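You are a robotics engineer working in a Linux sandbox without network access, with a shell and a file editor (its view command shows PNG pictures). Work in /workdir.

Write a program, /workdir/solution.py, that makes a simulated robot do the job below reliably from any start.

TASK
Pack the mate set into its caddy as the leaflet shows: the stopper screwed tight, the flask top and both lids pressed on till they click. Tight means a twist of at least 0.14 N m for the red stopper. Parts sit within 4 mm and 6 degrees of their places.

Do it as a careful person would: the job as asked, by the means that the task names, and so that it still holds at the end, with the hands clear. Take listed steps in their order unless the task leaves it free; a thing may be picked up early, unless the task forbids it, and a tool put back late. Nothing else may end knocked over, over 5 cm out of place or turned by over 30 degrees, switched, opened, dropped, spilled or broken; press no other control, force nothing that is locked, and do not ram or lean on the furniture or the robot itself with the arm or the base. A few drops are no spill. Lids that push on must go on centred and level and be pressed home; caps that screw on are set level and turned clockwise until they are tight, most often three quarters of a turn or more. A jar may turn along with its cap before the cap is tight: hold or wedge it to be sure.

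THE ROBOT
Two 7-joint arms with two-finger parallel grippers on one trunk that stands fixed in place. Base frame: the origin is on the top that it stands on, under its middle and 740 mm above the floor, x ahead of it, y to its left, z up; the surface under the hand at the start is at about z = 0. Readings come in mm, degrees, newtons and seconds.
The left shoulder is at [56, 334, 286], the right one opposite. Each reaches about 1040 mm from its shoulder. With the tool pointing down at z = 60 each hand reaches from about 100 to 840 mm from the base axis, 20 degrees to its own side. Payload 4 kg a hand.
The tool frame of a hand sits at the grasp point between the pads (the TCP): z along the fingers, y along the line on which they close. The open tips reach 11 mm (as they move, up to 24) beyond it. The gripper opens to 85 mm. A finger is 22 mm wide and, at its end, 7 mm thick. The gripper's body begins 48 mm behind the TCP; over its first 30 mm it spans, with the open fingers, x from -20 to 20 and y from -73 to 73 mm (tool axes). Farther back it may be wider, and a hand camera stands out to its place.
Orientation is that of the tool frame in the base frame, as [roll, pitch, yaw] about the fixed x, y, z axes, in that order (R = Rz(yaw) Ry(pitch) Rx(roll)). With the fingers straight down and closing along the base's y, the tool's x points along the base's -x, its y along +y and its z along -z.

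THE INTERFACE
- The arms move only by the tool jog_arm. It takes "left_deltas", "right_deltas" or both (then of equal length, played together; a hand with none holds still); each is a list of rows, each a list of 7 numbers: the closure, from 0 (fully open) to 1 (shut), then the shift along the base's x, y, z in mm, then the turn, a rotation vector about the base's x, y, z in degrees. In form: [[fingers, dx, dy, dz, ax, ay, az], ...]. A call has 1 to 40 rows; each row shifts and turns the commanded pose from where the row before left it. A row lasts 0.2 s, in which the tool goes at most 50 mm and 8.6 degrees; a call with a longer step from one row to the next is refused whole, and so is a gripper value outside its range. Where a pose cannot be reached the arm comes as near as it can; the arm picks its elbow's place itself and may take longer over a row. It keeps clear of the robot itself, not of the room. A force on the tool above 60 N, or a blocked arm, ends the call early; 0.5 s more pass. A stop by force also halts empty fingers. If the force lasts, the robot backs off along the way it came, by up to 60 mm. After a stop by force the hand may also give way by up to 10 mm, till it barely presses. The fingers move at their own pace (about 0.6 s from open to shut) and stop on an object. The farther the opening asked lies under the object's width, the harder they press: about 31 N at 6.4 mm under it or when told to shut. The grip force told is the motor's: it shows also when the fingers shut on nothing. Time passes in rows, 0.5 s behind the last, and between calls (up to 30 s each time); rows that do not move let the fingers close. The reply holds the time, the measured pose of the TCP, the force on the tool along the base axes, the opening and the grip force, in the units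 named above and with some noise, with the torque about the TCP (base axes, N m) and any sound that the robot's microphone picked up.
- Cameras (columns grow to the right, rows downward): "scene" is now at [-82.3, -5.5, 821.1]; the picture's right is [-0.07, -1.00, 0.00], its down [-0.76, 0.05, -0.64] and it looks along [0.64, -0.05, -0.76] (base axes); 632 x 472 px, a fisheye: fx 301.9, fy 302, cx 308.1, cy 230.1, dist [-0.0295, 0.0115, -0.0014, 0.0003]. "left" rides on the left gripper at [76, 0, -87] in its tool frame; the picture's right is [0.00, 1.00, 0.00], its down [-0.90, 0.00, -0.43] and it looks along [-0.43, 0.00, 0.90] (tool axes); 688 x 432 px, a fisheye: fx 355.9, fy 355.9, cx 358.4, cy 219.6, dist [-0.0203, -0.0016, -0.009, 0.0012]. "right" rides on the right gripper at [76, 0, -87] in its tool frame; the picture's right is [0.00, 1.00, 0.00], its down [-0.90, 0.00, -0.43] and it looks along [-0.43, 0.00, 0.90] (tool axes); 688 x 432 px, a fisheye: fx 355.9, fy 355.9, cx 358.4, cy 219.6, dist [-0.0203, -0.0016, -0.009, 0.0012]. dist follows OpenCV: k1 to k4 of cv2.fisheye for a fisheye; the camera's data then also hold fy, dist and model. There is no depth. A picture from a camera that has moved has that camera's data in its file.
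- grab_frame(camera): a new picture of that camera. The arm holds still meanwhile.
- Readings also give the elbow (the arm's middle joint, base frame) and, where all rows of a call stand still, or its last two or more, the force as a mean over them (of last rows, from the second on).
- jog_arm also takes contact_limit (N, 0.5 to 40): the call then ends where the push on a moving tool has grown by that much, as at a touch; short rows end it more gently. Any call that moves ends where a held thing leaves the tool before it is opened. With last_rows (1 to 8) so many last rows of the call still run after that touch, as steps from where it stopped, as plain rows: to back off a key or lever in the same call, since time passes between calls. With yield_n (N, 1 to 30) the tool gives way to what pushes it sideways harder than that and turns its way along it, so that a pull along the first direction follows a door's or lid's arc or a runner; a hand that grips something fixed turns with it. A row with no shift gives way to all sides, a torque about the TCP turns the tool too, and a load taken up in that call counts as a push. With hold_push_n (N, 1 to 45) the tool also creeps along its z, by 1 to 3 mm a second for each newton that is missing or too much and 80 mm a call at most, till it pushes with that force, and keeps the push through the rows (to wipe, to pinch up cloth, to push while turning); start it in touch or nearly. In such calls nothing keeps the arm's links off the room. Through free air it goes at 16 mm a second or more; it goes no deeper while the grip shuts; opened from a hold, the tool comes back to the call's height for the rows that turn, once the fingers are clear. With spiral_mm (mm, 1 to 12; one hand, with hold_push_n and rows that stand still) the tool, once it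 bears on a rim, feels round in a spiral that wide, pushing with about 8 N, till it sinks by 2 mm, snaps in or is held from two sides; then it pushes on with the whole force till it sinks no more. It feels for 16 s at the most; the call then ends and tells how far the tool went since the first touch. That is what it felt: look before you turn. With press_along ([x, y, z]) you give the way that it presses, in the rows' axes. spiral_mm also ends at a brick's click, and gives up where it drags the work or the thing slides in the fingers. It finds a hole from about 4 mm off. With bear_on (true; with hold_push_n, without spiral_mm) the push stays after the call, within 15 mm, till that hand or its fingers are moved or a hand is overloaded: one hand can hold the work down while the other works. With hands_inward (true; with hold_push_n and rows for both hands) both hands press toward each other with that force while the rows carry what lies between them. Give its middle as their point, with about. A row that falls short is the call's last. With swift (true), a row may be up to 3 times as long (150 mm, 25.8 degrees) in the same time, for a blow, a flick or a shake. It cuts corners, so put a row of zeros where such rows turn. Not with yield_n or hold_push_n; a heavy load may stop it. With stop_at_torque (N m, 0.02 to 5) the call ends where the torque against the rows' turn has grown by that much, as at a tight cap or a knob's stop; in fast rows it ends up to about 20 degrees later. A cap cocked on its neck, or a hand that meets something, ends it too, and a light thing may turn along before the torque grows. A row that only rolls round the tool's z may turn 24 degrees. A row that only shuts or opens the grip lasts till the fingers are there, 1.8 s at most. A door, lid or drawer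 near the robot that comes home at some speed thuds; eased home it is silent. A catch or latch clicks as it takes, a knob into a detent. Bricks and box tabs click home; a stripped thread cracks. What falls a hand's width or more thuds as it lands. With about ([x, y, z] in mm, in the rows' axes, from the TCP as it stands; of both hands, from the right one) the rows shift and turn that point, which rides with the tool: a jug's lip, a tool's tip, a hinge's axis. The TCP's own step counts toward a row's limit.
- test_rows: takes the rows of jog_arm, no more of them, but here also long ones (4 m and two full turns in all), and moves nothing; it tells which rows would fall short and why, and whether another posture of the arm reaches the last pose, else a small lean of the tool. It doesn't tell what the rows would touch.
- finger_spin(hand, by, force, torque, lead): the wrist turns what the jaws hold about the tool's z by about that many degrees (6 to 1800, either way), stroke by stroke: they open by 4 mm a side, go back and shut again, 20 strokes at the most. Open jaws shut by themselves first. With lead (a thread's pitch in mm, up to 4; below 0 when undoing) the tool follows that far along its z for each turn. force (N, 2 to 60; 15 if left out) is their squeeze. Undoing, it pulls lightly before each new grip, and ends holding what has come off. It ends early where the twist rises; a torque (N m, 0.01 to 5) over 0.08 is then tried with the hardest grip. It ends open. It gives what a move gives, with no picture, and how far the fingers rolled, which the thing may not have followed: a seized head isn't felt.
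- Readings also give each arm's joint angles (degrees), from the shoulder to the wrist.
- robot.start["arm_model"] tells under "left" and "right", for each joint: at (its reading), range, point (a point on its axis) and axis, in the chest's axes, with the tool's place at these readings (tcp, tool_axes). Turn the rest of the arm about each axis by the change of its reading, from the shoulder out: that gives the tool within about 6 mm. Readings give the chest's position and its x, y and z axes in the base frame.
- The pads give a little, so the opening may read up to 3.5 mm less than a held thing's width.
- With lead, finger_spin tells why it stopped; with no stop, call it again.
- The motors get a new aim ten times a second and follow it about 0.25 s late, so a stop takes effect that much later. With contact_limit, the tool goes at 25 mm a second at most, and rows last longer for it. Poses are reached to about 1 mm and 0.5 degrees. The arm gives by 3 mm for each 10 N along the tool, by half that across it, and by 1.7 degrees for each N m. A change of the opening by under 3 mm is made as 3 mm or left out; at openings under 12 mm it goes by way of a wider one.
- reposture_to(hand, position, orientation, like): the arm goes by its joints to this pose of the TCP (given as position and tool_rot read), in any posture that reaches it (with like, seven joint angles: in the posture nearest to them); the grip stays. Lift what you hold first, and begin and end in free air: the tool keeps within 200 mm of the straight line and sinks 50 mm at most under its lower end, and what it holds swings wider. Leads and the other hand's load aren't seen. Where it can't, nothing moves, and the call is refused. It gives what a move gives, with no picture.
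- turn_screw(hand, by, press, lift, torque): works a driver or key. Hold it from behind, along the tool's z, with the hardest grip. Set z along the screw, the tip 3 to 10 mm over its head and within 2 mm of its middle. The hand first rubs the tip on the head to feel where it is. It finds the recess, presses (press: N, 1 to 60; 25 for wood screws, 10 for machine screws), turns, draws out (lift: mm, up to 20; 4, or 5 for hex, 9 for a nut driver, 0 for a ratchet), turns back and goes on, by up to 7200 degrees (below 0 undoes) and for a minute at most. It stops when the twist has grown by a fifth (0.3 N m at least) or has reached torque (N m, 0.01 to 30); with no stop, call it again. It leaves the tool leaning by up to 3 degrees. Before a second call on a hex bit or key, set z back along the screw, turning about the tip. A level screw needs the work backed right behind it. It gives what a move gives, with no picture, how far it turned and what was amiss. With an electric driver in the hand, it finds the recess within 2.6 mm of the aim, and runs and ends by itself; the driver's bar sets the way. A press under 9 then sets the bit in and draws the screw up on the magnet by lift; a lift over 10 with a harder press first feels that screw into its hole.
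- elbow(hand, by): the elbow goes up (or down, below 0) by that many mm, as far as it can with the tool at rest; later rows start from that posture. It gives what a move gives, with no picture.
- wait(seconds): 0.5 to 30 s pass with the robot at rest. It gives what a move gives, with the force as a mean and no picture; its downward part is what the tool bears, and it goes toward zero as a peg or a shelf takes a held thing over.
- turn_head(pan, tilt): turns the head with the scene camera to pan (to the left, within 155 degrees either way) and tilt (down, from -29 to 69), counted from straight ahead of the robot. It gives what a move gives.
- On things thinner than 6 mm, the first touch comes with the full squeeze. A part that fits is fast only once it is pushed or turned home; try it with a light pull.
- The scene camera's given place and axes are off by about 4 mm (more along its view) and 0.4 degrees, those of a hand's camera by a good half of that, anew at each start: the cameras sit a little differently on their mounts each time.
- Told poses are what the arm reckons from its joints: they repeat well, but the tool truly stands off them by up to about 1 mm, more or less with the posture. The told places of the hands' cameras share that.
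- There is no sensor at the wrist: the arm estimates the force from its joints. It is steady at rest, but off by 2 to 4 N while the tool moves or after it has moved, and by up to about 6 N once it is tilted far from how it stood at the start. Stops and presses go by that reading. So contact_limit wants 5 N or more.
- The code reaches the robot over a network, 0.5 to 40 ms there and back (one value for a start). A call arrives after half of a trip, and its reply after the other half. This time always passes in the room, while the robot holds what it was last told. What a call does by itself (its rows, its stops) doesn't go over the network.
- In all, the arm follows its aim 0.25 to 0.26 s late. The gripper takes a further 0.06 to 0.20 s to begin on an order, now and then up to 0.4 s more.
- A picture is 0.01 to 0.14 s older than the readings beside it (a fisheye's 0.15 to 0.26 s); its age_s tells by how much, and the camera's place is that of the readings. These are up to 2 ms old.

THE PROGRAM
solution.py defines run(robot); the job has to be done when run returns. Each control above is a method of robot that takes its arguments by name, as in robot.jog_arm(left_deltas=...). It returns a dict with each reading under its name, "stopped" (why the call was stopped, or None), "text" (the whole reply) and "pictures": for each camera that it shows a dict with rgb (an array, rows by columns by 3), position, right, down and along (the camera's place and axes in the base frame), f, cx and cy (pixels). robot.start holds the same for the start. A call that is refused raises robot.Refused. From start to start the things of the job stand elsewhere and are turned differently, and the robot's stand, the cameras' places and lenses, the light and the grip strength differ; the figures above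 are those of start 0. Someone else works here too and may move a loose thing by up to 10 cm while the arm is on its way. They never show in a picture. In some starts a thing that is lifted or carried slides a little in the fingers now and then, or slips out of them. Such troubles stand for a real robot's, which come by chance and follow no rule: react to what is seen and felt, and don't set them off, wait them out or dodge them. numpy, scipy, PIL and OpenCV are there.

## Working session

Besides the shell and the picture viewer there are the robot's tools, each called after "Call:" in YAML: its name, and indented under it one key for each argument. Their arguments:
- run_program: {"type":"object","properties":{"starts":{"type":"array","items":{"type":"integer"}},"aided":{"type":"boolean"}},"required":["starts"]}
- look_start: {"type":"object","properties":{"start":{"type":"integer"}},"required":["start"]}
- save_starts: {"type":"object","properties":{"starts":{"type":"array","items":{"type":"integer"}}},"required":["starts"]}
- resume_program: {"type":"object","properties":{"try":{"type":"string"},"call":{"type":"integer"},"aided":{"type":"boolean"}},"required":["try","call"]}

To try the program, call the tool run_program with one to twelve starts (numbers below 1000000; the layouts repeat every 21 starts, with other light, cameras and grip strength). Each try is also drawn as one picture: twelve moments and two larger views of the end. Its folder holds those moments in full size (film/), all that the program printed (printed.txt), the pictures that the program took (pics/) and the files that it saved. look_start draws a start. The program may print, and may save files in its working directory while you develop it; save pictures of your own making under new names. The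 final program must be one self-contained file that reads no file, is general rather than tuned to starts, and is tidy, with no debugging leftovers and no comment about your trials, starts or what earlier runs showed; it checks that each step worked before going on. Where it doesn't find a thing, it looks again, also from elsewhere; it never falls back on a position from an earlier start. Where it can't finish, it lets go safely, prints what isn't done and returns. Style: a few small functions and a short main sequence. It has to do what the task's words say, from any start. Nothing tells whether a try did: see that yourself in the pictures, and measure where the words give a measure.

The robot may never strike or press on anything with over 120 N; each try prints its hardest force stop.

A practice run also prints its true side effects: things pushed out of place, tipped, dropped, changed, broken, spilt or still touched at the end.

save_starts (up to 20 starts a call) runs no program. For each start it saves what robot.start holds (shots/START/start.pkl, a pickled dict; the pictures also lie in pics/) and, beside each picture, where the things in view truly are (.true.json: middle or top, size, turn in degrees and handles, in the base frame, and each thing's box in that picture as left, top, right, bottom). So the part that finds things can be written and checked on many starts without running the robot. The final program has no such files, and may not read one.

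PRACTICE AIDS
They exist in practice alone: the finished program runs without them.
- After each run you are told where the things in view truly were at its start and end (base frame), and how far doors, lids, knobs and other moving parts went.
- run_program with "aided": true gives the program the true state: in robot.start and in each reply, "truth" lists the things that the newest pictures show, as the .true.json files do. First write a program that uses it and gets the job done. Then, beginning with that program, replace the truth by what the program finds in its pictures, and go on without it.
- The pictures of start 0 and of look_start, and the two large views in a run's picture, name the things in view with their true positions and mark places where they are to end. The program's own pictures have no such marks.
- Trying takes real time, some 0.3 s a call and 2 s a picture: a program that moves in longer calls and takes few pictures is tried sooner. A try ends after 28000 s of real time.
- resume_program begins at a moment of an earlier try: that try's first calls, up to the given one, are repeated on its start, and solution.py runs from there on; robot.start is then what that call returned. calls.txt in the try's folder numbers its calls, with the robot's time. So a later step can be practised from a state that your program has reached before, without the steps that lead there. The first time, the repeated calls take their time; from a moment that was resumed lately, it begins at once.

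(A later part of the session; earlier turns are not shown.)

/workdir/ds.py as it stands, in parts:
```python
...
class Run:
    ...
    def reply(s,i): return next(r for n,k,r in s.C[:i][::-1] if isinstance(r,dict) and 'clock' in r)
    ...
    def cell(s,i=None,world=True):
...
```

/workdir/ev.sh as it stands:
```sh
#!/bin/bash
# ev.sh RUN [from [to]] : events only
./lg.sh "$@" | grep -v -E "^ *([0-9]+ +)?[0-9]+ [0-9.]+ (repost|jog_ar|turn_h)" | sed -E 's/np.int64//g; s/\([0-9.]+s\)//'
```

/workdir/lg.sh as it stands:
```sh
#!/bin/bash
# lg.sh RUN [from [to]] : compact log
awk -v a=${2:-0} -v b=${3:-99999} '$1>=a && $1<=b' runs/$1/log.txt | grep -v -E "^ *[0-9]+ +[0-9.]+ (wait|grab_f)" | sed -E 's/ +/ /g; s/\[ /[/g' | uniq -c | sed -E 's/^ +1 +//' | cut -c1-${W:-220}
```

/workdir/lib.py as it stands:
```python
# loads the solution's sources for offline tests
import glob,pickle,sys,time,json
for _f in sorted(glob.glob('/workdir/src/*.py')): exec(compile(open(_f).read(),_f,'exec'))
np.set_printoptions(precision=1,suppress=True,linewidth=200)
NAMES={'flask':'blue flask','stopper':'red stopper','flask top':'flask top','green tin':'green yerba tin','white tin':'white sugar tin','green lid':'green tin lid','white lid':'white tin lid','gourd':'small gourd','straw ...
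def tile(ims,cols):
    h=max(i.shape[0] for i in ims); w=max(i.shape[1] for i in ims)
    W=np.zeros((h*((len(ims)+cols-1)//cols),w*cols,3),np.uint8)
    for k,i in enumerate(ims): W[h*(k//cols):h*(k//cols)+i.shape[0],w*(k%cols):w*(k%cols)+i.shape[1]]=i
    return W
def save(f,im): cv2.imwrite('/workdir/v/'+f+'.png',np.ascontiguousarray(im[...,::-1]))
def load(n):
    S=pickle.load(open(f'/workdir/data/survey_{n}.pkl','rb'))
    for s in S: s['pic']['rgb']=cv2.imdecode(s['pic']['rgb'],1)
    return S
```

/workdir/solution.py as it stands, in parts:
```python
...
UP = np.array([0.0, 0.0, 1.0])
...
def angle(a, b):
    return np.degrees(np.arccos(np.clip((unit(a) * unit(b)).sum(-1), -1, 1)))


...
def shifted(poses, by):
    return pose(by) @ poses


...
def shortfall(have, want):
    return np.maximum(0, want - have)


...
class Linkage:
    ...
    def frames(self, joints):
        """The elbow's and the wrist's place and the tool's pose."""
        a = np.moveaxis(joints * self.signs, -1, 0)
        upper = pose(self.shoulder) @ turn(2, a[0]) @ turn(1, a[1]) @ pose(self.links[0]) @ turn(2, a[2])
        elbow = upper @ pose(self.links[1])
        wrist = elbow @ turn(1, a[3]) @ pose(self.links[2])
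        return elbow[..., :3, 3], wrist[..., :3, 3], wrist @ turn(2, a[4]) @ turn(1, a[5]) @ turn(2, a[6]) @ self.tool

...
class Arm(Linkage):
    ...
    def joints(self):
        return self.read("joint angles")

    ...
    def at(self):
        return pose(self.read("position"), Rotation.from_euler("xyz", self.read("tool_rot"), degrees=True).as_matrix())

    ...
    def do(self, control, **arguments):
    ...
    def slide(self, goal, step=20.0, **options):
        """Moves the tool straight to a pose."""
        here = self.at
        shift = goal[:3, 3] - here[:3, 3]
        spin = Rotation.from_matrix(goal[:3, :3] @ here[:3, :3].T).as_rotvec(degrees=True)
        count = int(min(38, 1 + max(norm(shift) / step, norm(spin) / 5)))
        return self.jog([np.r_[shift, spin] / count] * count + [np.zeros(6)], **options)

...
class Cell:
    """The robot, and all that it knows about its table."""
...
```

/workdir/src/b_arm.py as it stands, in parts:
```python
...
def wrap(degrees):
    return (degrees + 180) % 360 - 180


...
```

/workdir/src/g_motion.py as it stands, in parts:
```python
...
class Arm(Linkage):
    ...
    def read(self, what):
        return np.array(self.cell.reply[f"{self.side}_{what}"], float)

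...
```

```bash
cd /workdir && ./ev.sh 020_start3 | grep -v -E "fit caddy|fit flask v" | cut -c1-170; 
```

```text
33 52.2 search leaflet v6 [0.52, 0.39, 0.37, 0.34] [248. -218.2 132.5] T0 err[0. -3.2 -0.5] t0 
55 84.7 search leaflet v10 [0.6, 0.45, 0.43, 0.41] [245.3 -219.3 132.5] T0 err[-2.7 -4.3 -0.5] t0 
55 84.7 search caddy v10 [0.69, 0.51, 0.45, 0.43] [594.9 -209.3 23. ] T0 err[0.9 -1.3 0. ] t0 
55 84.7 search stopper v10 [0.63, 0.44, 0.44, 0.37] [570.9 -534. 23. ] T5 err[2.9 4. 0. ] t0 
55 84.7 search green lid v10 [0.72, 0.56, 0.41, 0.31] [632.9 217.1 20.6] T9 err[0.9 -4.9 1.6] t12 
55 84.7 search flask v10 [0.51, 0.46, 0.36, 0.35] [617.5 -432.5 86. ] T2 err[0.5 2.5 -5. ] t0 
55 84.7 search green tin v10 [0.63, 0.41, 0.39, 0.39] [427.3 -70.9 50.9] T1 err[2.3 -2.9 0.9] t0 
55 84.7 search gourd v10 [0.62, 0.55, 0.49, 0.49] [393.9 -416.5 45.1] T20 err[0.9 -0.5 1.1] t16 
55 84.7 search white lid v10 [0.72, 0.58, 0.52, 0.41] [511.7 39. 19.2] T9 err[2.7 -2. -2.8] t0 
55 84.7 search white tin v10 [0.69, 0.65, 0.46, 0.41] [517.2 279.8 23.1] T90 err[1.2 -3.2 1.1] t90 
55 84.7 search flask top v10 [0.37, 0.36, 0.34, 0.34] [267.6 -863. 35.7] T73 err[-395.4 -287. 4.7] t10 
55 84.7 search brush v10 [0.61, 0.44, 0.44, 0.44] [451.1 135.2 78.8] T2 err[3.1 -1.8 -4.2] t3 
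55 84.7 search straw v10 [0.58, 0.44, 0.41, 0.39] [448.6 78.6 90.1] T1 err[3.6 -1.4 -1.9] t0 
55 84.7 survey clutter [376.7 -777.6] [96.2 89.6 45. ] clutter [355. -760.9] [67.7 58.8 115. ] clutter [449.8 107.4] [52. 14. 38.] table [360. -236.] 
67 114.5 search caddy v3 [0.6, 0.42, 0.38, 0.37] [593.7 -208. 23. ] T0 err[-0.3 -0. 0. ] t0 
67 114.5 identify caddy [593.8 -207.9 22.6] T0 err[-0.2 0.1 -0.4] t0 share 0.97 like 0.60 mount [0.8 0.6 4. ] [-0.18, -0.01, 0.08] 
82 148.1 search caddy v3 [0.53, 0.42, 0.36, 0.31] [590.9 -209.1 23. ] T0 err[-3.1 -1.1 0. ] t0 
82 148.1 identify caddy [592.8 -208. 22.4] T0 err[-1.2 0. -0.6] t0 share 0.97 like 0.50 mount [0.4 2.5 -0.9] [-0.03, 0.43, 0.07] 
82 148.1 plan_move flask right ((0), (0)) h126 cost 1.9 
91 166.2 search flask v2 [0.44, 0.43, 0.3, 0.29] [617.7 -432.8 91.4] T1 err[0.7 2.2 0.4] t0 
91 166.2 identify flask [616.2 -434.9 89.9] T0 err[-0.8 0.1 -1.1] t0 share 0.94 like 0.43 
91 166.2 plan_move flask right ((0), (0)) h126 cost 1.9 
101 179.2 measure_grip flask share 0.91 grip [-0.4 0.6 125.6] was [-0.4 0. 126.2] tilted 0.4 [616.1 -434.3 140.7] T0 err[-0.9 0.7 -0.3] t0 
108 187.4 measure_grip flask share 0.93 grip [-0.2 0.6 125.5] was [-0.4 0.6 125.6] tilted 0.1 [625.3 -104.8 162.3] T0 err[-0.7 0.2 0.3] t0 
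111 190.5 measure_grip flask share 0.92 grip [-0.1 0.6 125.5] was [-0.4 0.6 125.6] tilted 0.1 [626.5 -105.6 136.3] T0 err[-0.5 0.4 0.3] t0 
117 199.7 sits flask True like 0.43 off [1.1 -0.3 0.5] 
117 199.7 plan_move stopper right ((0), (0)) h38 cost 2.2 
125 214.0 search stopper v2 [0.74, 0.48, 0.45, 0.34] [567. -537.7 21. ] T2 err[-1. 0.3 -2. ] t0 
125 214.0 identify stopper [567.2 -537.5 20.3] T0 err[-0.8 0.5 -2.7] t0 share 0.81 like 0.74 
125 214.0 plan_move stopper right ((0), (0)) h38 cost 2.2 
129 218.7 fit stopper v3 share 0.78 [567.1 -537.5 20.1] T1 err[-0.9 0.5 -2.9] t0 
135 226.6 measure_grip stopper share 0.80 grip [-0.8 -0.2 38.5] was [-0.3 0. 38.6] tilted 0.1 [566.5 -536.7 69.9] T1 err[-0.5 1.3 -3.1] t1 
142 234.7 measure_grip stopper share 0.77 grip [-0.8 -0.2 38.6] was [-0.8 -0.2 38.5] tilted 0.1 [626.5 -104.5 226.5] T1 err[-1.5 0.5 -2.5] t1 
145 237.3 measure_grip stopper share 0.83 grip [-0.5 -0.2 38.4] was [-0.8 -0.2 38.5] tilted 0.2 [626.2 -105.8 199.5] T0 err[-0.8 0.2 -2.5] t1 
151 244.5 fit stopper v1 share 0.89 [625.5 -105.7 185.1] T2 err[-0.5 0.3 -3.9] t0 
151 244.5 sits stopper True like 0.63 off [0. -0.8 -1.8] 
151 244.5 plan_screwing turner right ((65), (180)) h78 
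172 284.9 fit stopper v1 share 0.90 [625.2 -105.9 185.5] T2 err[-0.8 0.1 -3.5] t0 
175 353.2 finger pack>screw r p[624.8 -105.2 201.9] F[-1.2 2. 1.5] w52.1
175 353.2 TEXT clock: 353.2
176 377.6 finger pack>screw r p[625.2 -105.6 201.9] F[-1.8 2.4 0.6] w52.1 STOP the twist at the wrist rose to the torque asked for
176 377.6 TEXT clock: 377.6
183 390.9 plan_move flask top right ((62), (180)) h47 cost 3.8 
200 422.6 search flask top v2 [0.35, 0.31, 0.26, 0.26] [155.7 -927.2 32.4] T93 err[-523.3 -263.2 5.4] t0 
200 422.6 SETBACK the flask top isn't where it was
208 435.9 search flask top v2 [0.37, 0.33, 0.31, 0.31] [462. -872.4 38.2] T77 err[-217. -208.4 11.2] t0 
208 435.9 plan_move flask top right ((75), (0)) h42 cost 3.5 
218 455.6 search flask top v2 [0.28, 0.28, 0.26, 0.26] [324.5 -887.2 38.3] T102 err[-354.5 -223.2 11.3] t0 
218 455.6 SETBACK the flask top isn't where it was
228 472.6 search flask top v2 [0.67, 0.64, 0.53, 0.52] [673.1 -668.1 37.9] T9 err[-5.9 -4.1 10.9] t0 
228 472.6 plan_move flask top right ((0), (0)) h48 cost 0.7 
235 486.1 search flask top v2 [0.51, 0.42, 0.41, 0.41] [677.1 -666. 29.9] T7 err[-1.9 -2. 2.9] t0 
235 486.1 identify flask top [678.6 -663.3 26.1] T0 err[-0.4 0.7 -0.9] t0 share 0.90 like 0.58 
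235 486.1 plan_move flask top right ((12), (0)) h47 cost 1.0 
239 491.8 fit flask top v3 share 0.90 [678.5 -663.3 26.2] T0 err[-0.5 0.7 -0.8] t0 
245 500.2 measure_grip flask top share 0.94 grip [-6.1 -0.4 47. ] was [-6.5 0. 47.1] tilted 0.3 [678.8 -663.4 76.4] T0 err[-0.2 0.6 0.4] t0 
253 509.5 measure_grip flask top share 0.90 grip [-6. -0.5 46.9] was [-6.1 -0.4 47. ] tilted 0.2 [626.5 -106.9 256.9] T1 err[-0.5 0.1 -0.1] t1 
256 512.3 measure_grip flask top share 0.87 grip [-6. -0.5 47. ] was [-6.1 -0.4 47. ] tilted 0.2 [626.2 -106.2 229.6] T0 err[-0.8 0.8 -0.4] t0 
262 521.7 fit flask top v1 share 0.92 [626. -106.1 179.9] T0 err[-1. -0.1 -0.1] t0 
262 521.7 sits flask top True like 0.49 off [-0.4 0.1 0.2] 
272 536.9 plan_move white tin left ((50), (180)) h73 cost 2.9 
284 563.1 search white tin v2 [0.63, 0.53, 0.41, 0.41] [516.3 283.4 23.6] T89 err[0.3 0.4 1.6] t90 
284 563.1 identify white tin [516.4 282.8 22.1] T90 err[0.4 -0.2 0.1] t90 share 0.81 like 0.65 
284 563.1 plan_move white tin left ((50), (180)) h73 cost 2.9 
290 580.9 fit white tin v3 share 0.74 [516.5 283.2 21.7] T91 err[0.5 0.2 -0.3] t90 
296 589.1 measure_grip white tin share 0.76 grip [45.3 -0.3 58. ] was [46.1 0. 58.3] tilted 0.4 [516.3 284.3 71.4] T90 err[0.3 1.3 -0.6] t90 
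304 604.2 measure_grip white tin share 0.76 grip [45.2 -0.4 57.9] was [45.3 -0.3 58. ] tilted 0.6 [601.9 -240.6 123.7] T0 err[-0.1 0.4 0.7] t1 
307 607.0 measure_grip white tin share 0.78 grip [45.4 -0.4 57.9] was [45.3 -0.3 58. ] tilted 0.2 [602.7 -240.8 95. ] T0 err[-0.3 0.2 1. ] t0 
313 616.4 fit white tin v1 share 0.81 [601. -241.2 54.5] T0 err[-2. 0.8 -0.5] t0 
313 616.4 sits white tin True like 0.41 off [0.9 -1.1 0.8] 
313 616.4 plan_move green tin right ((25), (180)) h70 cost 1.2 
327 642.2 search green tin v2 [0.58, 0.32, 0.31, 0.31] [425.3 -68.8 53.1] T0 err[0.3 -0.8 3.1] t0 
327 642.2 identify green tin [424.3 -68.3 50.4] T0 err[-0.7 -0.3 0.4] t0 share 0.74 like 0.60 
327 642.2 plan_move green tin right ((25), (180)) h70 cost 1.2 
331 649.2 fit green tin v3 share 0.75 [424.3 -68.2 50.5] T0 err[-0.7 -0.2 0.5] t0 
337 657.2 measure_grip green tin share 0.85 grip [27.6 -0. 64. ] was [28. 0. 63.8] tilted 0.2 [425.2 -67.2 100.2] T0 err[-0.8 0.8 0.2] t0 
344 668.5 measure_grip green tin share 0.82 grip [28. -0.1 64. ] was [27.6 -0. 64. ] tilted 0.3 [613.8 -175.1 130. ] T1 err[-0.2 -0.1 0. ] t1 
347 671.5 measure_grip green tin share 0.86 grip [28.6 -0.1 63.9] was [27.6 -0. 64. ] tilted 0.7 [613.3 -175.8 102.8] T0 err[-0.7 0.2 -0.2] t1 
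353 680.3 fit green tin v1 share 0.91 [612.9 -176. 62.1] T2 err[-1.1 -1. 0.1] t0 
353 680.3 sits green tin True like 0.43 off [1.8 0.3 0.9] 
353 680.3 plan_move green lid right ((25), (180)) h43 cost 3.7 
364 696.7 search green lid v2 [0.62, 0.44, 0.28, 0.23] [632. 221. 18.9] T5 err[0. -1. -0.1] t12 
364 696.7 identify green lid [632.1 221.9 18.3] T12 err[0.1 -0.1 -0.7] t12 share 0.78 like 0.65 
364 696.7 plan_move green lid left ((0), (0)) h40 cost 1.3 SPARE [378. 58. 0.] 
377 725.8 search green lid v2 [0.71, 0.46, 0.25, 0.25] [632.2 222.1 17.6] T11 err[0.2 0.1 -1.4] t12 
377 725.8 identify green lid [631.9 222.2 18.4] T12 err[-0.1 0.2 -0.6] t12 share 0.82 like 0.72 
377 725.8 plan_move green lid left ((37), (180)) h40 cost 4.0 
382 734.0 fit green lid v3 share 0.82 [632.1 222.2 18.5] T11 err[0.1 0.2 -0.5] t12 
388 742.3 measure_grip green lid share 0.79 grip [13.9 -0. 39.6] was [14.3 0. 39.7] tilted 0.4 [633. 222.2 68.3] T11 err[0. 0.2 -0.7] t11 
392 748.0 SETBACK the left arm finds no way
395 749.2 SETBACK the left arm finds no way
398 750.2 SETBACK the left arm finds no way
411 757.1 SETBACK the left arm finds no way
```

```bash
cd /workdir && cat > t_a.py <<'EOF'
exec(open('ds.py').read().split('if __name__')[0])
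R=Run('020_start2')
for i in (286,287,288):
    n,k,r=R.C[i-1]; print(i,n,{a:np.round(b,0).tolist() if a!='hand' else b for a,b in k.items()}, r['text'][:700] if isinstance(r,dict) else r)
# how far do postures end from the asked ones?
for name in sorted(os.listdir('keep')):
    R=Run(name); d=[(np.abs(wrap(np.array(k['like'])-r[k['hand']+'_joint angles'])).max(),i+1,np.round(k['like']).astype(int).tolist(),np.round(r[k['hand']+'_joint angles']).astype(int).tolist()) for i,(n,k,r) in enumerate(R.C) if n=='reposture_to' and isinstance(r,dict)]
    d.sort(reverse=True); print(name,len(d),'refused',sum(isinstance(r,str) for n,k,r in R.C)); [print('   ',round(x[0]),*x[1:]) for x in d[:4]]
EOF
python3 t_a.py; ./lg.sh 020_start3 386 412
```

```text
286 reposture_to {'hand': 'left', 'position': [104.0, 160.0, 230.0], 'like': [62.0, 3.0, -2.0, 124.0, -7.0, 73.0, 104.0], 'orientation': [163.0, -10.0, -163.0]} clock: 577.3
left_position: [104.7, 160.2, 230.1]
left_tool_rot: [162.5, -10.0, -163.3]
left_wrist_force: [0.7, 0.4, -0.9]
left_torque: [-0.06, 0.14, -0.17]
left_width: 62.4
left_grasp_force: 0.0
left_joint angles: [60.8, 2.6, -2.7, 123.6, -6.6, 73.0, 104.3]
left_elbow: [74.0, 316.1, 705.9]
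right_position: [225.9, -615.4, 373.3]
right_tool_rot: [172.1, -6.1, -7.4]
right_wrist_force: [0.6, -0.2, 0.2]
right_torque: [0.0, 0.14, 0.07]
right_width: 70.0
right_grasp_force: 0.1
right_joint angles: [-59.0, -5.0, 1.0, 99.9, 0.1, 75.1, 52.1]
right_elbow: [36.0, -301.1, 705.0]
chest position: [-0.1, -0.0, 285.8]
chest axes: [[1.0, 0.0, 0.0], [0.0, 1.0, 0.0], [0.0, 0.0, 1.0]]
head pan, tilt: [-0.1, 58.0
287 reposture_to {'hand': 'left', 'position': [30.0, 148.0, 752.0], 'like': [73.0, -57.0, -6.0, 100.0, -7.0, 44.0, 113.0], 'orientation': [-88.0, 23.0, -171.0]} clock: 589.3
left_position: [30.4, 147.9, 752.3]
left_tool_rot: [-87.9, 23.0, -170.6]
left_wrist_force: [1.0, 0.4, -2.3]
left_torque: [-0.5, -0.48, -0.5]
left_width: 62.4
left_grasp_force: 0.2
left_joint angles: [1.4, 28.8, 161.4, 100.8, 91.8, 117.0, 42.7]
left_elbow: [265.0, 342.8, 654.0]
right_position: [225.9, -615.5, 373.3]
right_tool_rot: [172.1, -6.1, -7.4]
right_wrist_force: [0.6, -0.2, 0.3]
right_torque: [0.01, 0.14, 0.05]
right_width: 70.0
right_grasp_force: 0.0
right_joint angles: [-59.0, -5.0, 1.0, 99.9, 0.1, 75.1, 52.1]
right_elbow: [36.0, -301.1, 705.0]
chest position: [-0.1, -0.0, 285.8]
chest axes: [[1.0, 0.0, 0.0], [0.0, 1.0, 0.0], [0.0, 0.0, 1.0]]
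head pan, tilt: [-0.1, 58.0
288 reposture_to {'hand': 'left', 'position': [-45.0, 173.0, 751.0], 'like': [99.0, -56.0, -6.0, 100.0, -6.0, 45.0, 27.0], 'orientation': [-87.0, -62.0, 160.0]} it found no way there; nothing moved
020_start0 155 refused 0
    16 108 [-25, 1, 1, 100, 0, 72, -88] [-40, 1, -15, 99, 1, 72, -88]
    10 17 [76, 4, 0, 97, -3, 78, -120] [66, 4, -10, 96, -2, 78, -121]
    7 178 [6, 0, 1, 98, -1, 77, 52] [-1, 1, -6, 98, -1, 77, 52]
    7 281 [-60, -5, 0, 100, 0, 75, 13] [-53, -5, 7, 100, 1, 75, 12]
020_start1 189 refused 0
    16 346 [-22, 1, 2, 110, 2, 61, 26] [-38, 2, -14, 110, 2, 61, 24]
    12 42 [-42, 2, 2, 97, -2, 79, 144] [-54, 2, -10, 97, -2, 79, 143]
    8 546 [-60, -5, 0, 100, 0, 75, 61] [-52, -5, 7, 100, 0, 75, 60]
    7 62 [22, 3, 0, 111, 4, 61, 92] [15, 3, -7, 110, 4, 61, 91]
020_start13 172 refused 0
    10 79 [16, 3, 2, 111, 5, 62, 113] [6, 3, -8, 111, 6, 62, 112]
    7 41 [-84, -9, 2, 109, -7, 98, 121] [-78, -9, 8, 109, -7, 98, 120]
    6 49 [139, -21, 0, 123, 17, 65, 6] [133, -21, -4, 123, 14, 64, 9]
    6 48 [139, -22, 0, 105, 15, 83, 11] [134, -22, -3, 105, 13, 82, 14]
020_start15 153 refused 0
    16 258 [-28, 1, -1, 112, 3, 62, -25] [-44, 2, -17, 111, 4, 62, -26]
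    9 42 [11, -3, 0, 111, -13, 56, -21] [2, -3, -9, 110, -14, 56, -20]
    8 123 [22, 1, 2, 112, 4, 62, -104] [14, 1, -6, 112, 5, 62, -104]
    6 35 [-143, -14, 0, 119, 3, 95, 8] [-137, -14, 5, 119, 3, 95, 6]
020_start2 174 refused 1
    168 287 [73, -57, -6, 100, -7, 44, 113] [1, 29, 161, 101, 92, 117, 43]
    20 94 [-17, 1, 1, 104, 7, 64, 12] [-36, 1, -19, 103, 7, 64, 10]
    16 344 [1, 1, -1, 106, -4, 78, 106] [17, 0, 15, 107, -4, 78, 106]
    15 43 [69, -1, -1, 102, -1, 80, -39] [54, -1, -15, 101, -2, 81, -39]
020_start3 162 refused 13
    15 72 [-25, -1, 2, 108, 1, 67, 116] [-40, 0, -13, 108, 1, 67, 116]
    14 370 [-22, 2, 4, 110, 2, 62, 58] [-36, 2, -10, 109, 2, 62, 58]
    10 8 [-28, -1, 20, 99, -3, 78, -148] [-18, -2, 30, 99, -3, 78, -149]
    10 168 [-17, -3, 2, 104, 2, 73, -75] [-27, -3, -7, 104, 2, 72, -74]
020_start4 166 refused 0
    10 111 [11, 1, 0, 112, 0, 68, 89] [2, 1, -10, 111, 0, 68, 89]
    8 112 [30, 5, 0, 105, 0, 71, 88] [22, 5, -8, 105, 1, 70, 88]
    8 174 [43, 3, 1, 105, 1, 69, -105] [36, 4, -7, 105, 2, 69, -105]
    8 240 [-22, 4, 1, 117, -1, 57, 25] [-29, 4, -7, 117, -1, 57, 25]
020_start9 89 refused 0
    27 53 [3, 0, -1, 101, -9, 78, -63] [30, -1, 26, 102, -9, 78, -63]
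    14 52 [34, 2, -2, 102, -14, 80, -63] [47, 2, 12, 102, -14, 80, -63]
    11 74 [-38, -2, 0, 110, -8, 66, -75] [-27, -2, 11, 111, -8, 66, -76]
    9 54 [-29, -3, -1, 101, -5, 76, -63] [-20, -3, 8, 101, -4, 76, -63]
386 741.2 jog_ar pack>move>pick>slide l p[632.9 239.9 91.4] F[-0.4 0.3 0. ] w15.2
388 742.3 measure_grip green lid share 0.79 grip [13.9 -0. 39.6] was [14.3 0. 39.7] tilted 0.4 [633. 222.2 68.3] T11 err[0. 0.2 -0.7] t11 (0.3s)
389 745.0 repost insert>carry>go>travel l p[833.3 106.6 177.6] F[-4.2 -0.8 1.8] w15.2 q[2 55 -2 69 -72 36 -57]
390 748.0 repost insert>carry>go>travel l p[897.9 0.5 291.8] F[-5.3 -2.4 2.7] w15.2 q[20 52 -1 62 -92 2 -66]
391 748.0 reposture_to insert>carry>go>travel REFUSED it found no way there; nothing moved
392 748.0 reposture_to insert>carry>go>travel REFUSED it found no way there; nothing moved
392 748.0 SETBACK the left arm finds no way
393 749.2 jog_ar recover>slide l p[898.1 1. 291.9] F[-5. -2.5 2.5] w15.2
394 749.2 reposture_to insert>carry>go>travel REFUSED it found no way there; nothing moved
395 749.2 reposture_to insert>carry>go>travel REFUSED it found no way there; nothing moved
395 749.2 SETBACK the left arm finds no way
396 750.2 jog_ar recover>slide l p[898.1 1. 291.8] F[-5.1 -2.4 2.5] w15.2
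397 750.2 reposture_to insert>carry>go>travel REFUSED it found no way there; nothing moved
398 750.2 reposture_to insert>carry>go>travel REFUSED it found no way there; nothing moved
398 750.2 SETBACK the left arm finds no way
399 751.2 jog_ar recover>slide l p[898.1 1. 291.8] F[-5. -2.2 2.7] w15.2
400 752.5 repost set_down>carry>go>travel l p[897.9 0.8 290.5] F[-4.6 -2.5 2.6] w15.2 q[20 52 -1 62 -92 2 -65]
401 752.5 reposture_to set_down>carry>go>travel REFUSED it found no way there; nothing moved
402 753.4 repost set_down>carry>go>travel l p[897.9 0.9 290.7] F[-4.7 -2.4 2.8] w15.2 q[20 52 -1 62 -92 2 -65]
403 753.4 reposture_to set_down>carry>go>travel REFUSED it found no way there; nothing moved
404 754.4 repost set_down>carry>go>travel l p[897.9 0.9 290.7] F[-4.6 -2.5 2.6] w15.2 q[20 52 -1 62 -92 2 -65]
405 754.4 reposture_to set_down>carry>go>travel REFUSED it found no way there; nothing moved
406 755.3 repost set_down>carry>go>travel l p[897.9 0.9 290.7] F[-4.5 -2.6 2.6] w15.2 q[20 52 -1 62 -92 2 -65]
407 755.3 reposture_to set_down>carry>go>travel REFUSED it found no way there; nothing moved
408 756.2 repost set_down>carry>go>travel l p[897.9 0.9 290.7] F[-4.7 -2.4 2.7] w15.2 q[20 52 -1 62 -92 2 -65]
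409 756.2 reposture_to set_down>carry>go>travel REFUSED it found no way there; nothing moved
410 757.1 repost set_down>carry>go>travel l p[897.9 0.9 290.7] F[-4.6 -2.5 2.7] w15.2 q[20 52 -1 62 -92 2 -65]
411 757.1 reposture_to set_down>carry>go>travel REFUSED it found no way there; nothing moved
411 757.1 SETBACK the left arm finds no way
412 758.0 jog_ar recover>slide l p[897.9 0.9 290.7] F[-4.6 -2.5 2.7] w15.2
```

```bash
cd /workdir && cat > t_a.py <<'EOF'
exec(open('ds.py').read().split('if __name__')[0])
R=Run('020_start3')
for i in (389,390,391,392,394,401,403,405,407,409,411):
    n,k,r=R.C[i-1]; print(i,{a:np.round(b,0).astype(int).tolist() if a!='hand' else b for a,b in k.items()}, 'ok' if isinstance(r,dict) else r)
c=R.cell(388); print(c.arms[0].joints,c.arms[0].low,c.arms[0].high)
# all refusals in old runs
import itertools
for name in sorted(os.listdir('runs')):
    f=f'runs/{name}/calls.pkl'
    if not os.path.exists(f) or name.startswith('020_start3'): continue
    try: st,C=pickle.load(open(f,'rb'))
    except Exception: continue
    last=st
    for i,(n,k,r) in enumerate(C):
        if isinstance(r,str): print(name,i+1,n,np.round(last[k['hand']+'_joint angles']).astype(int) if 'hand' in k else '',np.round(k.get('like',0)).astype(int),r[:80])
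        elif 'clock' in r: last=r
# distribution of q6 among successful repostures
q=[]
for name in sorted(os.listdir('keep')):
    R=Run(name); q+=[k['like'] for n,k,r in R.C if n=='reposture_to' and isinstance(r,dict)]
q=np.array(q); print(np.percentile(q,[0,1,5,50,95,99,100],axis=0))
EOF
python3 t_a.py
```

```text
389 {'hand': 'left', 'position': [833, 107, 177], 'like': [2, 55, -2, 69, -73, 36, -56], 'orientation': [151, 49, 95]} ok
390 {'hand': 'left', 'position': [898, 1, 292], 'like': [20, 52, -1, 62, -98, 2, -60], 'orientation': [141, 59, 114]} ok
391 {'hand': 'left', 'position': [818, -86, 330], 'like': [37, 49, -1, 56, -122, -31, -63], 'orientation': [170, 60, 160]} it found no way there; nothing moved
392 {'hand': 'left', 'position': [798, -59, 374], 'like': [15, 48, -1, 48, -52, 48, -2], 'orientation': [123, -18, 20]} it found no way there; nothing moved
394 {'hand': 'left', 'position': [798, -57, 294], 'like': [35, 45, -1, 76, -77, -23, -103], 'orientation': [157, 64, 143]} it found no way there; nothing moved
401 {'hand': 'left', 'position': [703, -39, 380], 'like': [17, 33, -1, 71, -48, 42, -91], 'orientation': [153, 47, 89]} it found no way there; nothing moved
403 {'hand': 'left', 'position': [763, -32, 407], 'like': [34, 34, -1, 68, -137, -29, -50], 'orientation': [177, 58, 165]} it found no way there; nothing moved
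405 {'hand': 'left', 'position': [695, -47, 380], 'like': [39, 30, 0, 74, -140, -34, -55], 'orientation': [-177, 52, 171]} it found no way there; nothing moved
407 {'hand': 'left', 'position': [695, -44, 380], 'like': [33, 28, 0, 77, -163, -25, -18], 'orientation': [176, 51, 151]} it found no way there; nothing moved
409 {'hand': 'left', 'position': [763, -33, 407], 'like': [37, 35, -1, 67, -128, -33, -63], 'orientation': [-180, 59, 173]} it found no way there; nothing moved
411 {'hand': 'left', 'position': [694, -46, 380], 'like': [36, 29, 0, 76, -150, -29, -38], 'orientation': [179, 51, 161]} it found no way there; nothing moved
[-15.2  57.6  -2.3  75.4 -48.7  69.5 -52.8] [-175. -126. -175.    2. -175. -117. -175.] [175. 126. 175. 145. 175. 117. 175.]
020_start2 288 reposture_to [  1  29 161 101  92 117  43] [ 99 -56  -6 100  -6  45  27] it found no way there; nothing moved
[[-142.9  -57.1  -49.7   10.7 -142.   -30.6 -166.7]
 [ -81.6  -35.6  -17.5   27.8  -97.2   33.2 -146.2]
 [ -60.   -17.8   -2.6   44.   -40.8   45.7 -116.6]
 [   6.9   17.6    0.    96.4    0.    74.6   -5. ]
 [  68.    56.3    2.3  118.2   27.2   90.3  137.2]
 [ 128.6   67.9   31.   123.5   64.5  101.1  148.1]
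 [ 171.    74.4  129.1  134.1   93.3  111.8  158.5]]
```

```bash
cd /workdir && ./lg.sh 020_start3 411 430; ls runs/020_start3 runs/020_start3/film 2>/dev/null; ls keep/020_start3 | tail -3; tail -5 runs/020_start3/calls.txt | cut -c1-250
```

```text
411 757.1 reposture_to set_down>carry>go>travel REFUSED it found no way there; nothing moved
411 757.1 SETBACK the left arm finds no way
412 758.0 jog_ar recover>slide l p[897.9 0.9 290.7] F[-4.6 -2.5 2.7] w15.2
413 758.0 reposture_to park>travel REFUSED it found no way there; nothing moved
runs/020_start3:
calls.pkl
calls.txt
film
film.png
log.txt
pics
printed.txt
solution.py
world.pkl

runs/020_start3/film:
00_0s.png
01_19s.png
02_54s.png
03_79s.png
04_107s.png
05_140s.png
06_200s.png
07_253s.png
08_378s.png
09_469s.png
10_648s.png
11_758s.png
424_left.png
429_left.png
435_left.png
396 754.4 s reposture_to
397 755.3 s reposture_to
398 756.2 s reposture_to
399 757.1 s reposture_to
400 758.0 s jog_arm
```

View /workdir/runs/020_start3/film.png

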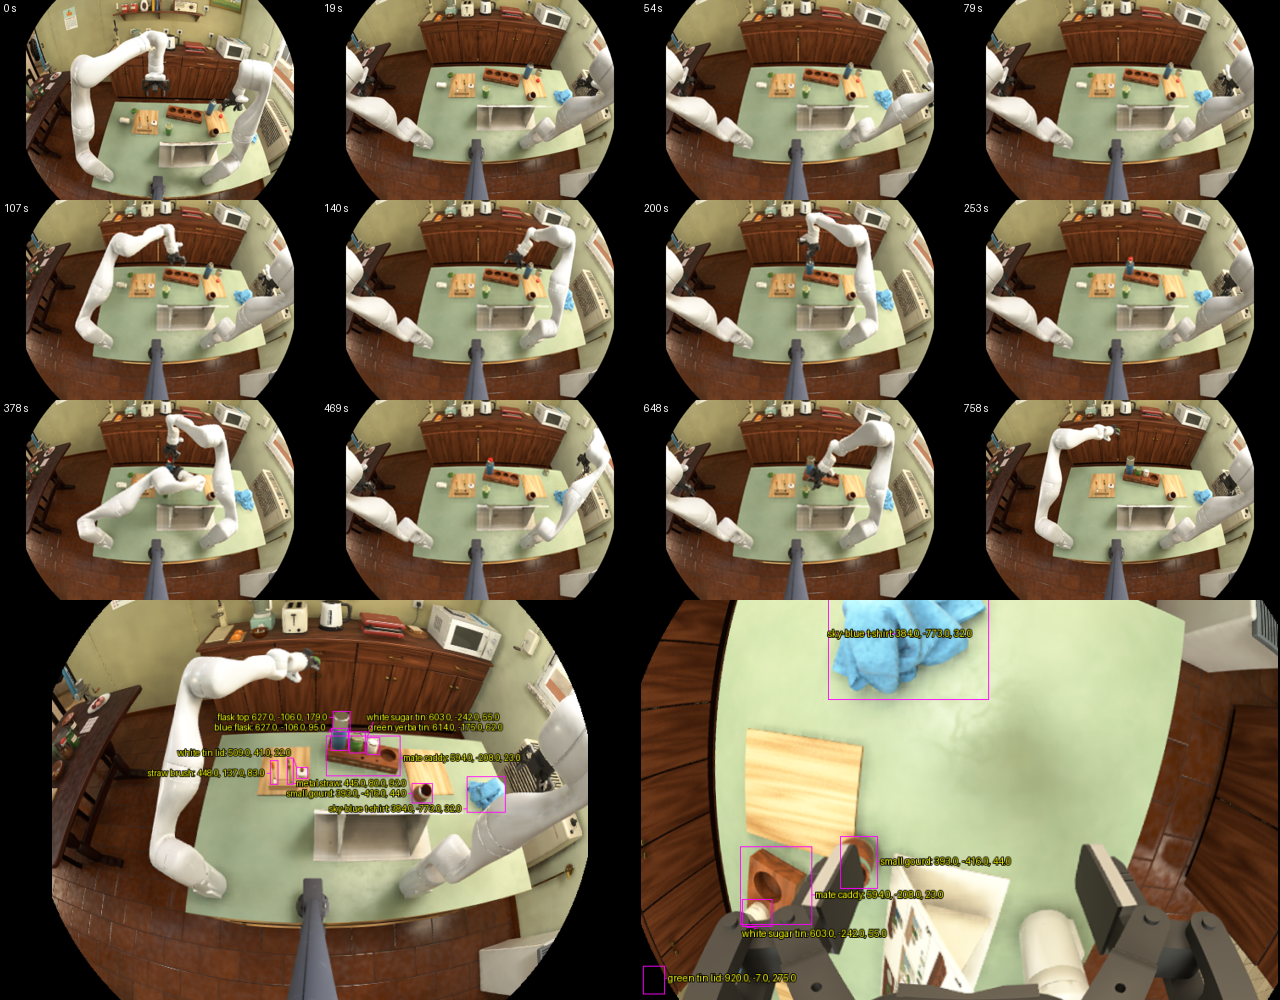

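```bash
cd /workdir && cp solution.py old/solution_020.py && cat src/*.py > solution.py && cat >> solution.py <<'EOF'

def run(robot):
    np.set_printoptions(precision=0,suppress=True,linewidth=200)
    c=Cell(robot); L,Rr=c.arms
    def to(arm,q):
        q=np.array(q,float); t=arm.frames(q)[2]; q0=arm.joints
        try:
            arm.do("reposture_to",hand=arm.side,position=t[:3,3].tolist(),like=q.tolist(),orientation=Rotation.from_matrix(t[:3,:3]).as_euler("xyz",degrees=True).tolist())
            print('ok ',q0,'->',q,'got',arm.joints,t[:3,3]); return True
        except robot.Refused as e: print('REF',q0,'->',q,t[:3,3],str(e)[:60])
    for arm in c.arms: arm.slide(shifted(arm.at, UP * shortfall(arm.at[2, 3], 325)), 30)
    to(Rr,[-60,-5,0,100,0,75,Rr.joints[6]])
    home=[17,33,-1,71,-48,42,-91]
    to(L,[17,20,-1,71,-20,60,-91]); to(L,home)
    for q in ([30,40,-1,60,-80,-25,-63],home,[20,45,-1,62,-98,10,-60],home,[20,52,-1,62,-98,12,-60],home,[20,45,-1,62,-98,2,-60],home,[20,52,-1,62,-98,2,-60],home):
        if not to(L,q):
            for n in range(3):
                r=L.slide(shifted(L.at,(-15,0,15))); print('  jog',L.joints,r['stopped'])
                if to(L,q): break
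EOF
```

```text
(no output)
```

Call:
run_program:
  starts: [3]
  aided: true

```text
start 3: the program ran to its end; ended at 55 s after 15 calls; force stops 0; side effects: none; picture: runs/021_start3/film.png
truly, at the start (base frame, mm): mate caddy middle [594.0, -208.0, 23.0], turned -103.0 degrees; blue flask middle [617.0, -435.0, 91.0], turned 120.0 degrees; green yerba tin middle [425.0, -68.0, 50.0], turned -6.0 degrees; white sugar tin middle [516.0, 283.0, 22.0], turned -6.0 degrees; small gourd middle [393.0, -416.0, 44.0], turned -101.0 degrees; metal straw middle [445.0, 80.0, 92.0], turned 90.0 degrees; straw brush middle [448.0, 137.0, 83.0], turned 90.0 degrees; red stopper middle [568.0, -538.0, 23.0], turned 94.0 degrees; flask top middle [663.0, -576.0, 31.0], turned 134.0 degrees; green tin lid middle [632.0, 222.0, 19.0], turned 100.0 degrees; white tin lid middle [509.0, 41.0, 22.0], turned 179.0 degrees; flask board middle [530.0, -490.0, 4.0], turned 90.0 degrees; mate set leaflet middle [248.0, -215.0, 133.0], turned 89.0 degrees; tin board middle [530.0, 110.0, 19.0], turned 90.0 degrees; sky-blue t-shirt middle [384.0, -773.0, 32.0], its own corners (two of the hem, then the upper outer ends) [[380.0, -694.0, 1.0], [388.0, -766.0, 1.0], [286.0, -822.0, 1.0], [461.0, -718.0, 1.0]], the middle of its top edge [362.0, -857.0, 5.0], 20% lying open
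truly, at the end (base frame, mm): mate caddy middle [594.0, -208.0, 23.0], turned -103.0 degrees; blue flask middle [617.0, -435.0, 91.0], turned 120.0 degrees; green yerba tin middle [425.0, -68.0, 50.0], turned -6.0 degrees; white sugar tin middle [516.0, 283.0, 22.0], turned -6.0 degrees; small gourd middle [393.0, -416.0, 44.0], turned -101.0 degrees; metal straw middle [445.0, 80.0, 92.0], turned 90.0 degrees; straw brush middle [448.0, 137.0, 83.0], turned 90.0 degrees; red stopper middle [568.0, -538.0, 23.0], turned 94.0 degrees; flask top middle [663.0, -576.0, 31.0], turned 134.0 degrees; green tin lid middle [632.0, 222.0, 19.0], turned 100.0 degrees; white tin lid middle [509.0, 41.0, 22.0], turned 179.0 degrees; sky-blue t-shirt middle [384.0, -773.0, 32.0], its own corners (two of the hem, then the upper outer ends) [[380.0, -694.0, 1.0], [388.0, -766.0, 1.0], [286.0, -822.0, 1.0], [461.0, -718.0, 1.0]], the middle of its top edge [362.0, -857.0, 5.0], 20% lying open; tin board middle [530.0, 110.0, 19.0], turned 90.0 degrees
ok  [  26.   15.   59.   92.  -13.   80. -145.] -> [ -60.   -5.    0.  100.    0.   75. -145.] got [ -58.   -5.    2.  100.    0.   75. -145.] [ 226. -615.  373.]
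ok  [ 33.  27.  -8.  61.   4.  92. 140.] -> [ 17.  20.  -1.  71. -20.  60. -91.] got [ 17.  20.  -0.  71. -20.  60. -90.] [610.  55. 422.]
ok  [ 17.  20.  -0.  71. -20.  60. -90.] -> [ 17.  33.  -1.  71. -48.  42. -91.] got [ 16.  33.  -3.  70. -46.  42. -92.] [702. -38. 374.]
ok  [ 16.  33.  -3.  70. -46.  42. -92.] -> [ 30.  40.  -1.  60. -80. -25. -63.] got [ 30.  40.  -0.  60. -80. -24. -63.] [866.   2. 526.]
ok  [ 30.  40.  -0.  60. -80. -24. -63.] -> [ 17.  33.  -1.  71. -48.  42. -91.] got [ 18.  33.   0.  71. -49.  42. -91.] [702. -38. 374.]
ok  [ 18.  33.   0.  71. -49.  42. -91.] -> [ 20.  45.  -1.  62. -98.  10. -60.] got [ 20.  45.  -2.  62. -98.   9. -59.] [875. -35. 410.]
ok  [ 20.  45.  -2.  62. -98.   9. -59.] -> [ 17.  33.  -1.  71. -48.  42. -91.] got [ 17.  33.  -1.  72. -49.  42. -90.] [702. -38. 374.]
ok  [ 17.  33.  -1.  72. -49.  42. -90.] -> [ 20.  52.  -1.  62. -98.  12. -60.] got [ 19.  52.  -2.  62. -99.  12. -58.] [879. -47. 303.]
ok  [ 19.  52.  -2.  62. -99.  12. -58.] -> [ 17.  33.  -1.  71. -48.  42. -91.] got [ 17.  33.  -1.  71. -49.  42. -90.] [702. -38. 374.]
ok  [ 17.  33.  -1.  71. -49.  42. -90.] -> [ 20.  45.  -1.  62. -98.   2. -60.] got [ 21.  45.   1.  62. -99.   3. -60.] [893.   4. 403.]
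ok  [ 21.  45.   1.  62. -99.   3. -60.] -> [ 17.  33.  -1.  71. -48.  42. -91.] got [ 17.  33.  -0.  71. -48.  42. -91.] [702. -38. 374.]
ok  [ 17.  33.  -0.  71. -48.  42. -91.] -> [ 20.  52.  -1.  62. -98.   2. -60.] got [ 21.  52.   1.  62. -96.   3. -63.] [900.   2. 293.]
ok  [ 21.  52.   1.  62. -96.   3. -63.] -> [ 17.  33.  -1.  71. -48.  42. -91.] got [ 18.  33.   0.  72. -49.  42. -90.] [702. -38. 374.]
```

```bash
cd /workdir && python3 - <<'EOF'
import pickle,numpy as np
st,C=pickle.load(open('runs/020_start3/calls.pkl','rb'))
seq=[(i+1,n,k) for i,(n,k,r) in enumerate(C) if 368<=i+1<=392 and n not in('wait','grab_frame')]
for i,n,k in seq: print(i,n,k.get('hand',[a for a in k]),np.round(k.get('like',0)))
open('/tmp/seq.txt','w').write(repr([(i,n,k) for i,n,k in seq]+[(401,)+C[400][:2]]))
EOF
cat src/*.py > solution.py && cat >> solution.py <<EOF

SEQ=$(cat /tmp/seq.txt)
def run(robot):
    np.set_printoptions(precision=0,suppress=True,linewidth=200)
    c=Cell(robot); L,Rr=c.arms
    def to(arm,q):
        q=np.array(q,float); t=arm.frames(q)[2]; q0=arm.joints
        try:
            arm.do("reposture_to",hand=arm.side,position=t[:3,3].tolist(),like=q.tolist(),orientation=Rotation.from_matrix(t[:3,:3]).as_euler("xyz",degrees=True).tolist())
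            print('ok ',q0,'->',q,'got',arm.joints,t[:3,3]); return True
        except robot.Refused as e: print('REF',q0,'->',q,t[:3,3],str(e)[:60])
    for arm in c.arms: arm.slide(shifted(arm.at, UP * shortfall(arm.at[2, 3], 325)), 30)
    to(Rr,[-60,-5,0,100,0,75,Rr.joints[6]])
    to(L,[-20,10,0,90,0,75,60])
    for i,n,k in SEQ:
        if k.get('hand')=='right' or 'right_deltas' in k: continue
        try: L.do(n,**k); print(i,n,L.joints,L.read('position'),L.read('width'),c.reply['stopped'])
        except robot.Refused as e: print(i,'REF',e)
EOF
```

```text
368 reposture_to right [-60.  -5.   0. 100.   0.  75. -19.]
369 jog_arm ['left_deltas'] 0
370 reposture_to left [-22.   2.   4. 110.   2.  62.  58.]
371 reposture_to left [ -2.  23.   2. 100.  -1.  55.  59.]
372 reposture_to left [ 9. 49.  0. 69. -3. 63. 67.]
375 reposture_to left [  9.  49.   0.  69.  -3.  63. -53.]
378 jog_arm ['left_deltas'] 0
379 reposture_to left [ -5.  56.   1.  63. -25.  75. -54.]
380 reposture_to left [-20.  60.   0.  71. -48.  76. -50.]
383 jog_arm ['left_deltas'] 0
384 jog_arm ['left_deltas', 'contact_limit'] 0
385 jog_arm ['left_deltas'] 0
386 jog_arm ['left_deltas'] 0
389 reposture_to left [  2.  55.  -2.  69. -73.  36. -56.]
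390 reposture_to left [ 20.  52.  -1.  62. -98.   2. -60.]
391 reposture_to left [  37.   49.   -1.   56. -122.  -31.  -63.]
392 reposture_to left [ 15.  48.  -1.  48. -52.  48.  -2.]
```

Call:
run_program:
  starts: [3]
  aided: true

```text
start 3: the program ran to its end; ended at 44 s after 21 calls; force stops 0; side effects: mt yerba lid is still touched; picture: runs/022_start3/film.png
truly, at the start (base frame, mm): mate caddy middle [594.0, -208.0, 23.0], turned -103.0 degrees; blue flask middle [617.0, -435.0, 91.0], turned 120.0 degrees; green yerba tin middle [425.0, -68.0, 50.0], turned -6.0 degrees; white sugar tin middle [516.0, 283.0, 22.0], turned -6.0 degrees; small gourd middle [393.0, -416.0, 44.0], turned -101.0 degrees; metal straw middle [445.0, 80.0, 92.0], turned 90.0 degrees; straw brush middle [448.0, 137.0, 83.0], turned 90.0 degrees; red stopper middle [568.0, -538.0, 23.0], turned 94.0 degrees; flask top middle [663.0, -576.0, 31.0], turned 134.0 degrees; green tin lid middle [632.0, 222.0, 19.0], turned 100.0 degrees; white tin lid middle [509.0, 41.0, 22.0], turned 179.0 degrees; flask board middle [530.0, -490.0, 4.0], turned 90.0 degrees; mate set leaflet middle [248.0, -215.0, 133.0], turned 89.0 degrees; tin board middle [530.0, 110.0, 19.0], turned 90.0 degrees; sky-blue t-shirt middle [384.0, -773.0, 32.0], its own corners (two of the hem, then the upper outer ends) [[380.0, -694.0, 1.0], [388.0, -766.0, 1.0], [286.0, -822.0, 1.0], [461.0, -718.0, 1.0]], the middle of its top edge [362.0, -857.0, 5.0], 20% lying open
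truly, at the end (base frame, mm): mate caddy middle [594.0, -208.0, 23.0], turned -103.0 degrees; blue flask middle [617.0, -435.0, 91.0], turned 120.0 degrees; green yerba tin middle [425.0, -68.0, 50.0], turned -6.0 degrees; white sugar tin middle [516.0, 283.0, 22.0], turned -6.0 degrees; small gourd middle [393.0, -416.0, 44.0], turned -101.0 degrees; metal straw middle [445.0, 80.0, 92.0], turned 90.0 degrees; straw brush middle [448.0, 137.0, 83.0], turned 90.0 degrees; red stopper middle [568.0, -538.0, 23.0], turned 94.0 degrees; flask top middle [663.0, -576.0, 31.0], turned 134.0 degrees; green tin lid middle [919.0, -7.0, 276.0], turned 144.0 degrees; white tin lid middle [509.0, 41.0, 22.0], turned 179.0 degrees; sky-blue t-shirt middle [384.0, -773.0, 32.0], its own corners (two of the hem, then the upper outer ends) [[380.0, -694.0, 1.0], [388.0, -766.0, 1.0], [286.0, -822.0, 1.0], [461.0, -718.0, 1.0]], the middle of its top edge [362.0, -857.0, 5.0], 20% lying open
ok  [  26.   15.   59.   92.  -13.   80. -145.] -> [ -60.   -5.    0.  100.    0.   75. -145.] got [ -56.   -5.    3.  100.    0.   75. -145.] [ 226. -615.  373.]
ok  [ 33.  27.  -8.  61.   4.  92. 140.] -> [-20.  10.   0.  90.   0.  75.  60.] got [-20.  10.   0.  90.   0.  75.  60.] [445. 469. 337.]
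369 jog_arm [-20.  10.   0.  90.   0.  75.  60.] [446. 469. 337.] 85.1 None
370 reposture_to [-23.   2.   3. 110.   2.  62.  59.] [362. 486. 283.] 85.1 None
371 reposture_to [ -3.  23.   0. 100.  -0.  55.  58.] [499. 356. 192.] 85.1 None
372 reposture_to [ 9. 49. -1. 69. -2. 63. 66.] [635. 225. 102.] 85.1 None
375 reposture_to [  9.  49.   1.  70.  -4.  63. -52.] [635. 225. 102.] 85.1 None
378 jog_arm [  9.  49.   1.  70.  -4.  63. -52.] [635. 225. 102.] 33.7 None
379 reposture_to [ -5.  56.   0.  63. -24.  75. -54.] [633. 261.  96.] 33.7 None
380 reposture_to [-20.  60.  -0.  71. -47.  76. -51.] [631. 297.  91.] 33.7 None
383 jog_arm [-18.  60.  -1.  74. -48.  72. -50.] [631. 276.  75.] 33.7 None
384 jog_arm [-15.  63.  -2.  75. -50.  67. -49.] [633. 240.  41.] 33.7 None
385 jog_arm [-15.  62.  -2.  76. -51.  66. -48.] [633. 240.  42.] 15.2 None
386 jog_arm [-15.  57.  -2.  76. -50.  69. -52.] [633. 240.  92.] 15.2 None
389 reposture_to [  1.  55.  -4.  69. -71.  35. -57.] [834. 107. 178.] 15.2 None
390 reposture_to [ 21.  52.   1.  63. -97.   4. -62.] [897.   2. 292.] 15.2 None
391 REF it found no way there; nothing moved
392 REF it found no way there; nothing moved
401 REF it found no way there; nothing moved
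```

```bash
cd /workdir && cat src/*.py > solution.py && cat >> solution.py <<'EOF'

def run(robot):
    np.set_printoptions(precision=0,suppress=True,linewidth=200)
    st=dict(robot.start); import pickle
    st['arm_model']=pickle.load(open('/workdir/shots/3/start.pkl','rb'))['arm_model']
    class R: start=st; Refused=robot.Refused
    c=Cell(R); c.robot=robot; L,Rr=c.arms; L.closure=1.0
    g=L.frames(np.array([-15.,57,-2,76,-50,69,-52]))[2][:3,:3].T@UP
    def to(arm,q,like=True):
        q=np.array(q,float); t=arm.frames(q)[2]; q0=arm.joints
        tilt=angle(arm.frames(np.linspace(q0,q,5))[2][:,:3,:3]@g,UP)
        try:
            arm.do("reposture_to",hand=arm.side,position=t[:3,3].tolist(),orientation=Rotation.from_matrix(t[:3,:3]).as_euler("xyz",degrees=True).tolist(),**(dict(like=q.tolist()) if like else {}))
            print('ok ',q0,'->',q,'got',arm.joints,t[:3,3],tilt); return True
        except robot.Refused as e: print('REF',q0,'->',q,t[:3,3],tilt,str(e)[:60])
    home=[17,33,-1,71,-48,42,-91]
    to(L,home,False)
    q=L.joints
    for d in ([0,-3,0,0,0,0,0],[0,0,0,0,0,8,0],[0,0,0,0,0,0,10],[-8,0,0,0,0,0,0],[0,0,0,0,0,0,-20]):
        to(L,L.joints+d)
    for n in range(6):
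        if to(L,home): break
        r=L.slide(shifted(L.at,(-25,10,15))); print('  jog',L.joints,r['stopped'])
EOF
cat runs/022_start3/calls.txt | tail -3
```

```text
16 38.5 s jog_arm
17 41.0 s reposture_to
18 43.9 s reposture_to
```

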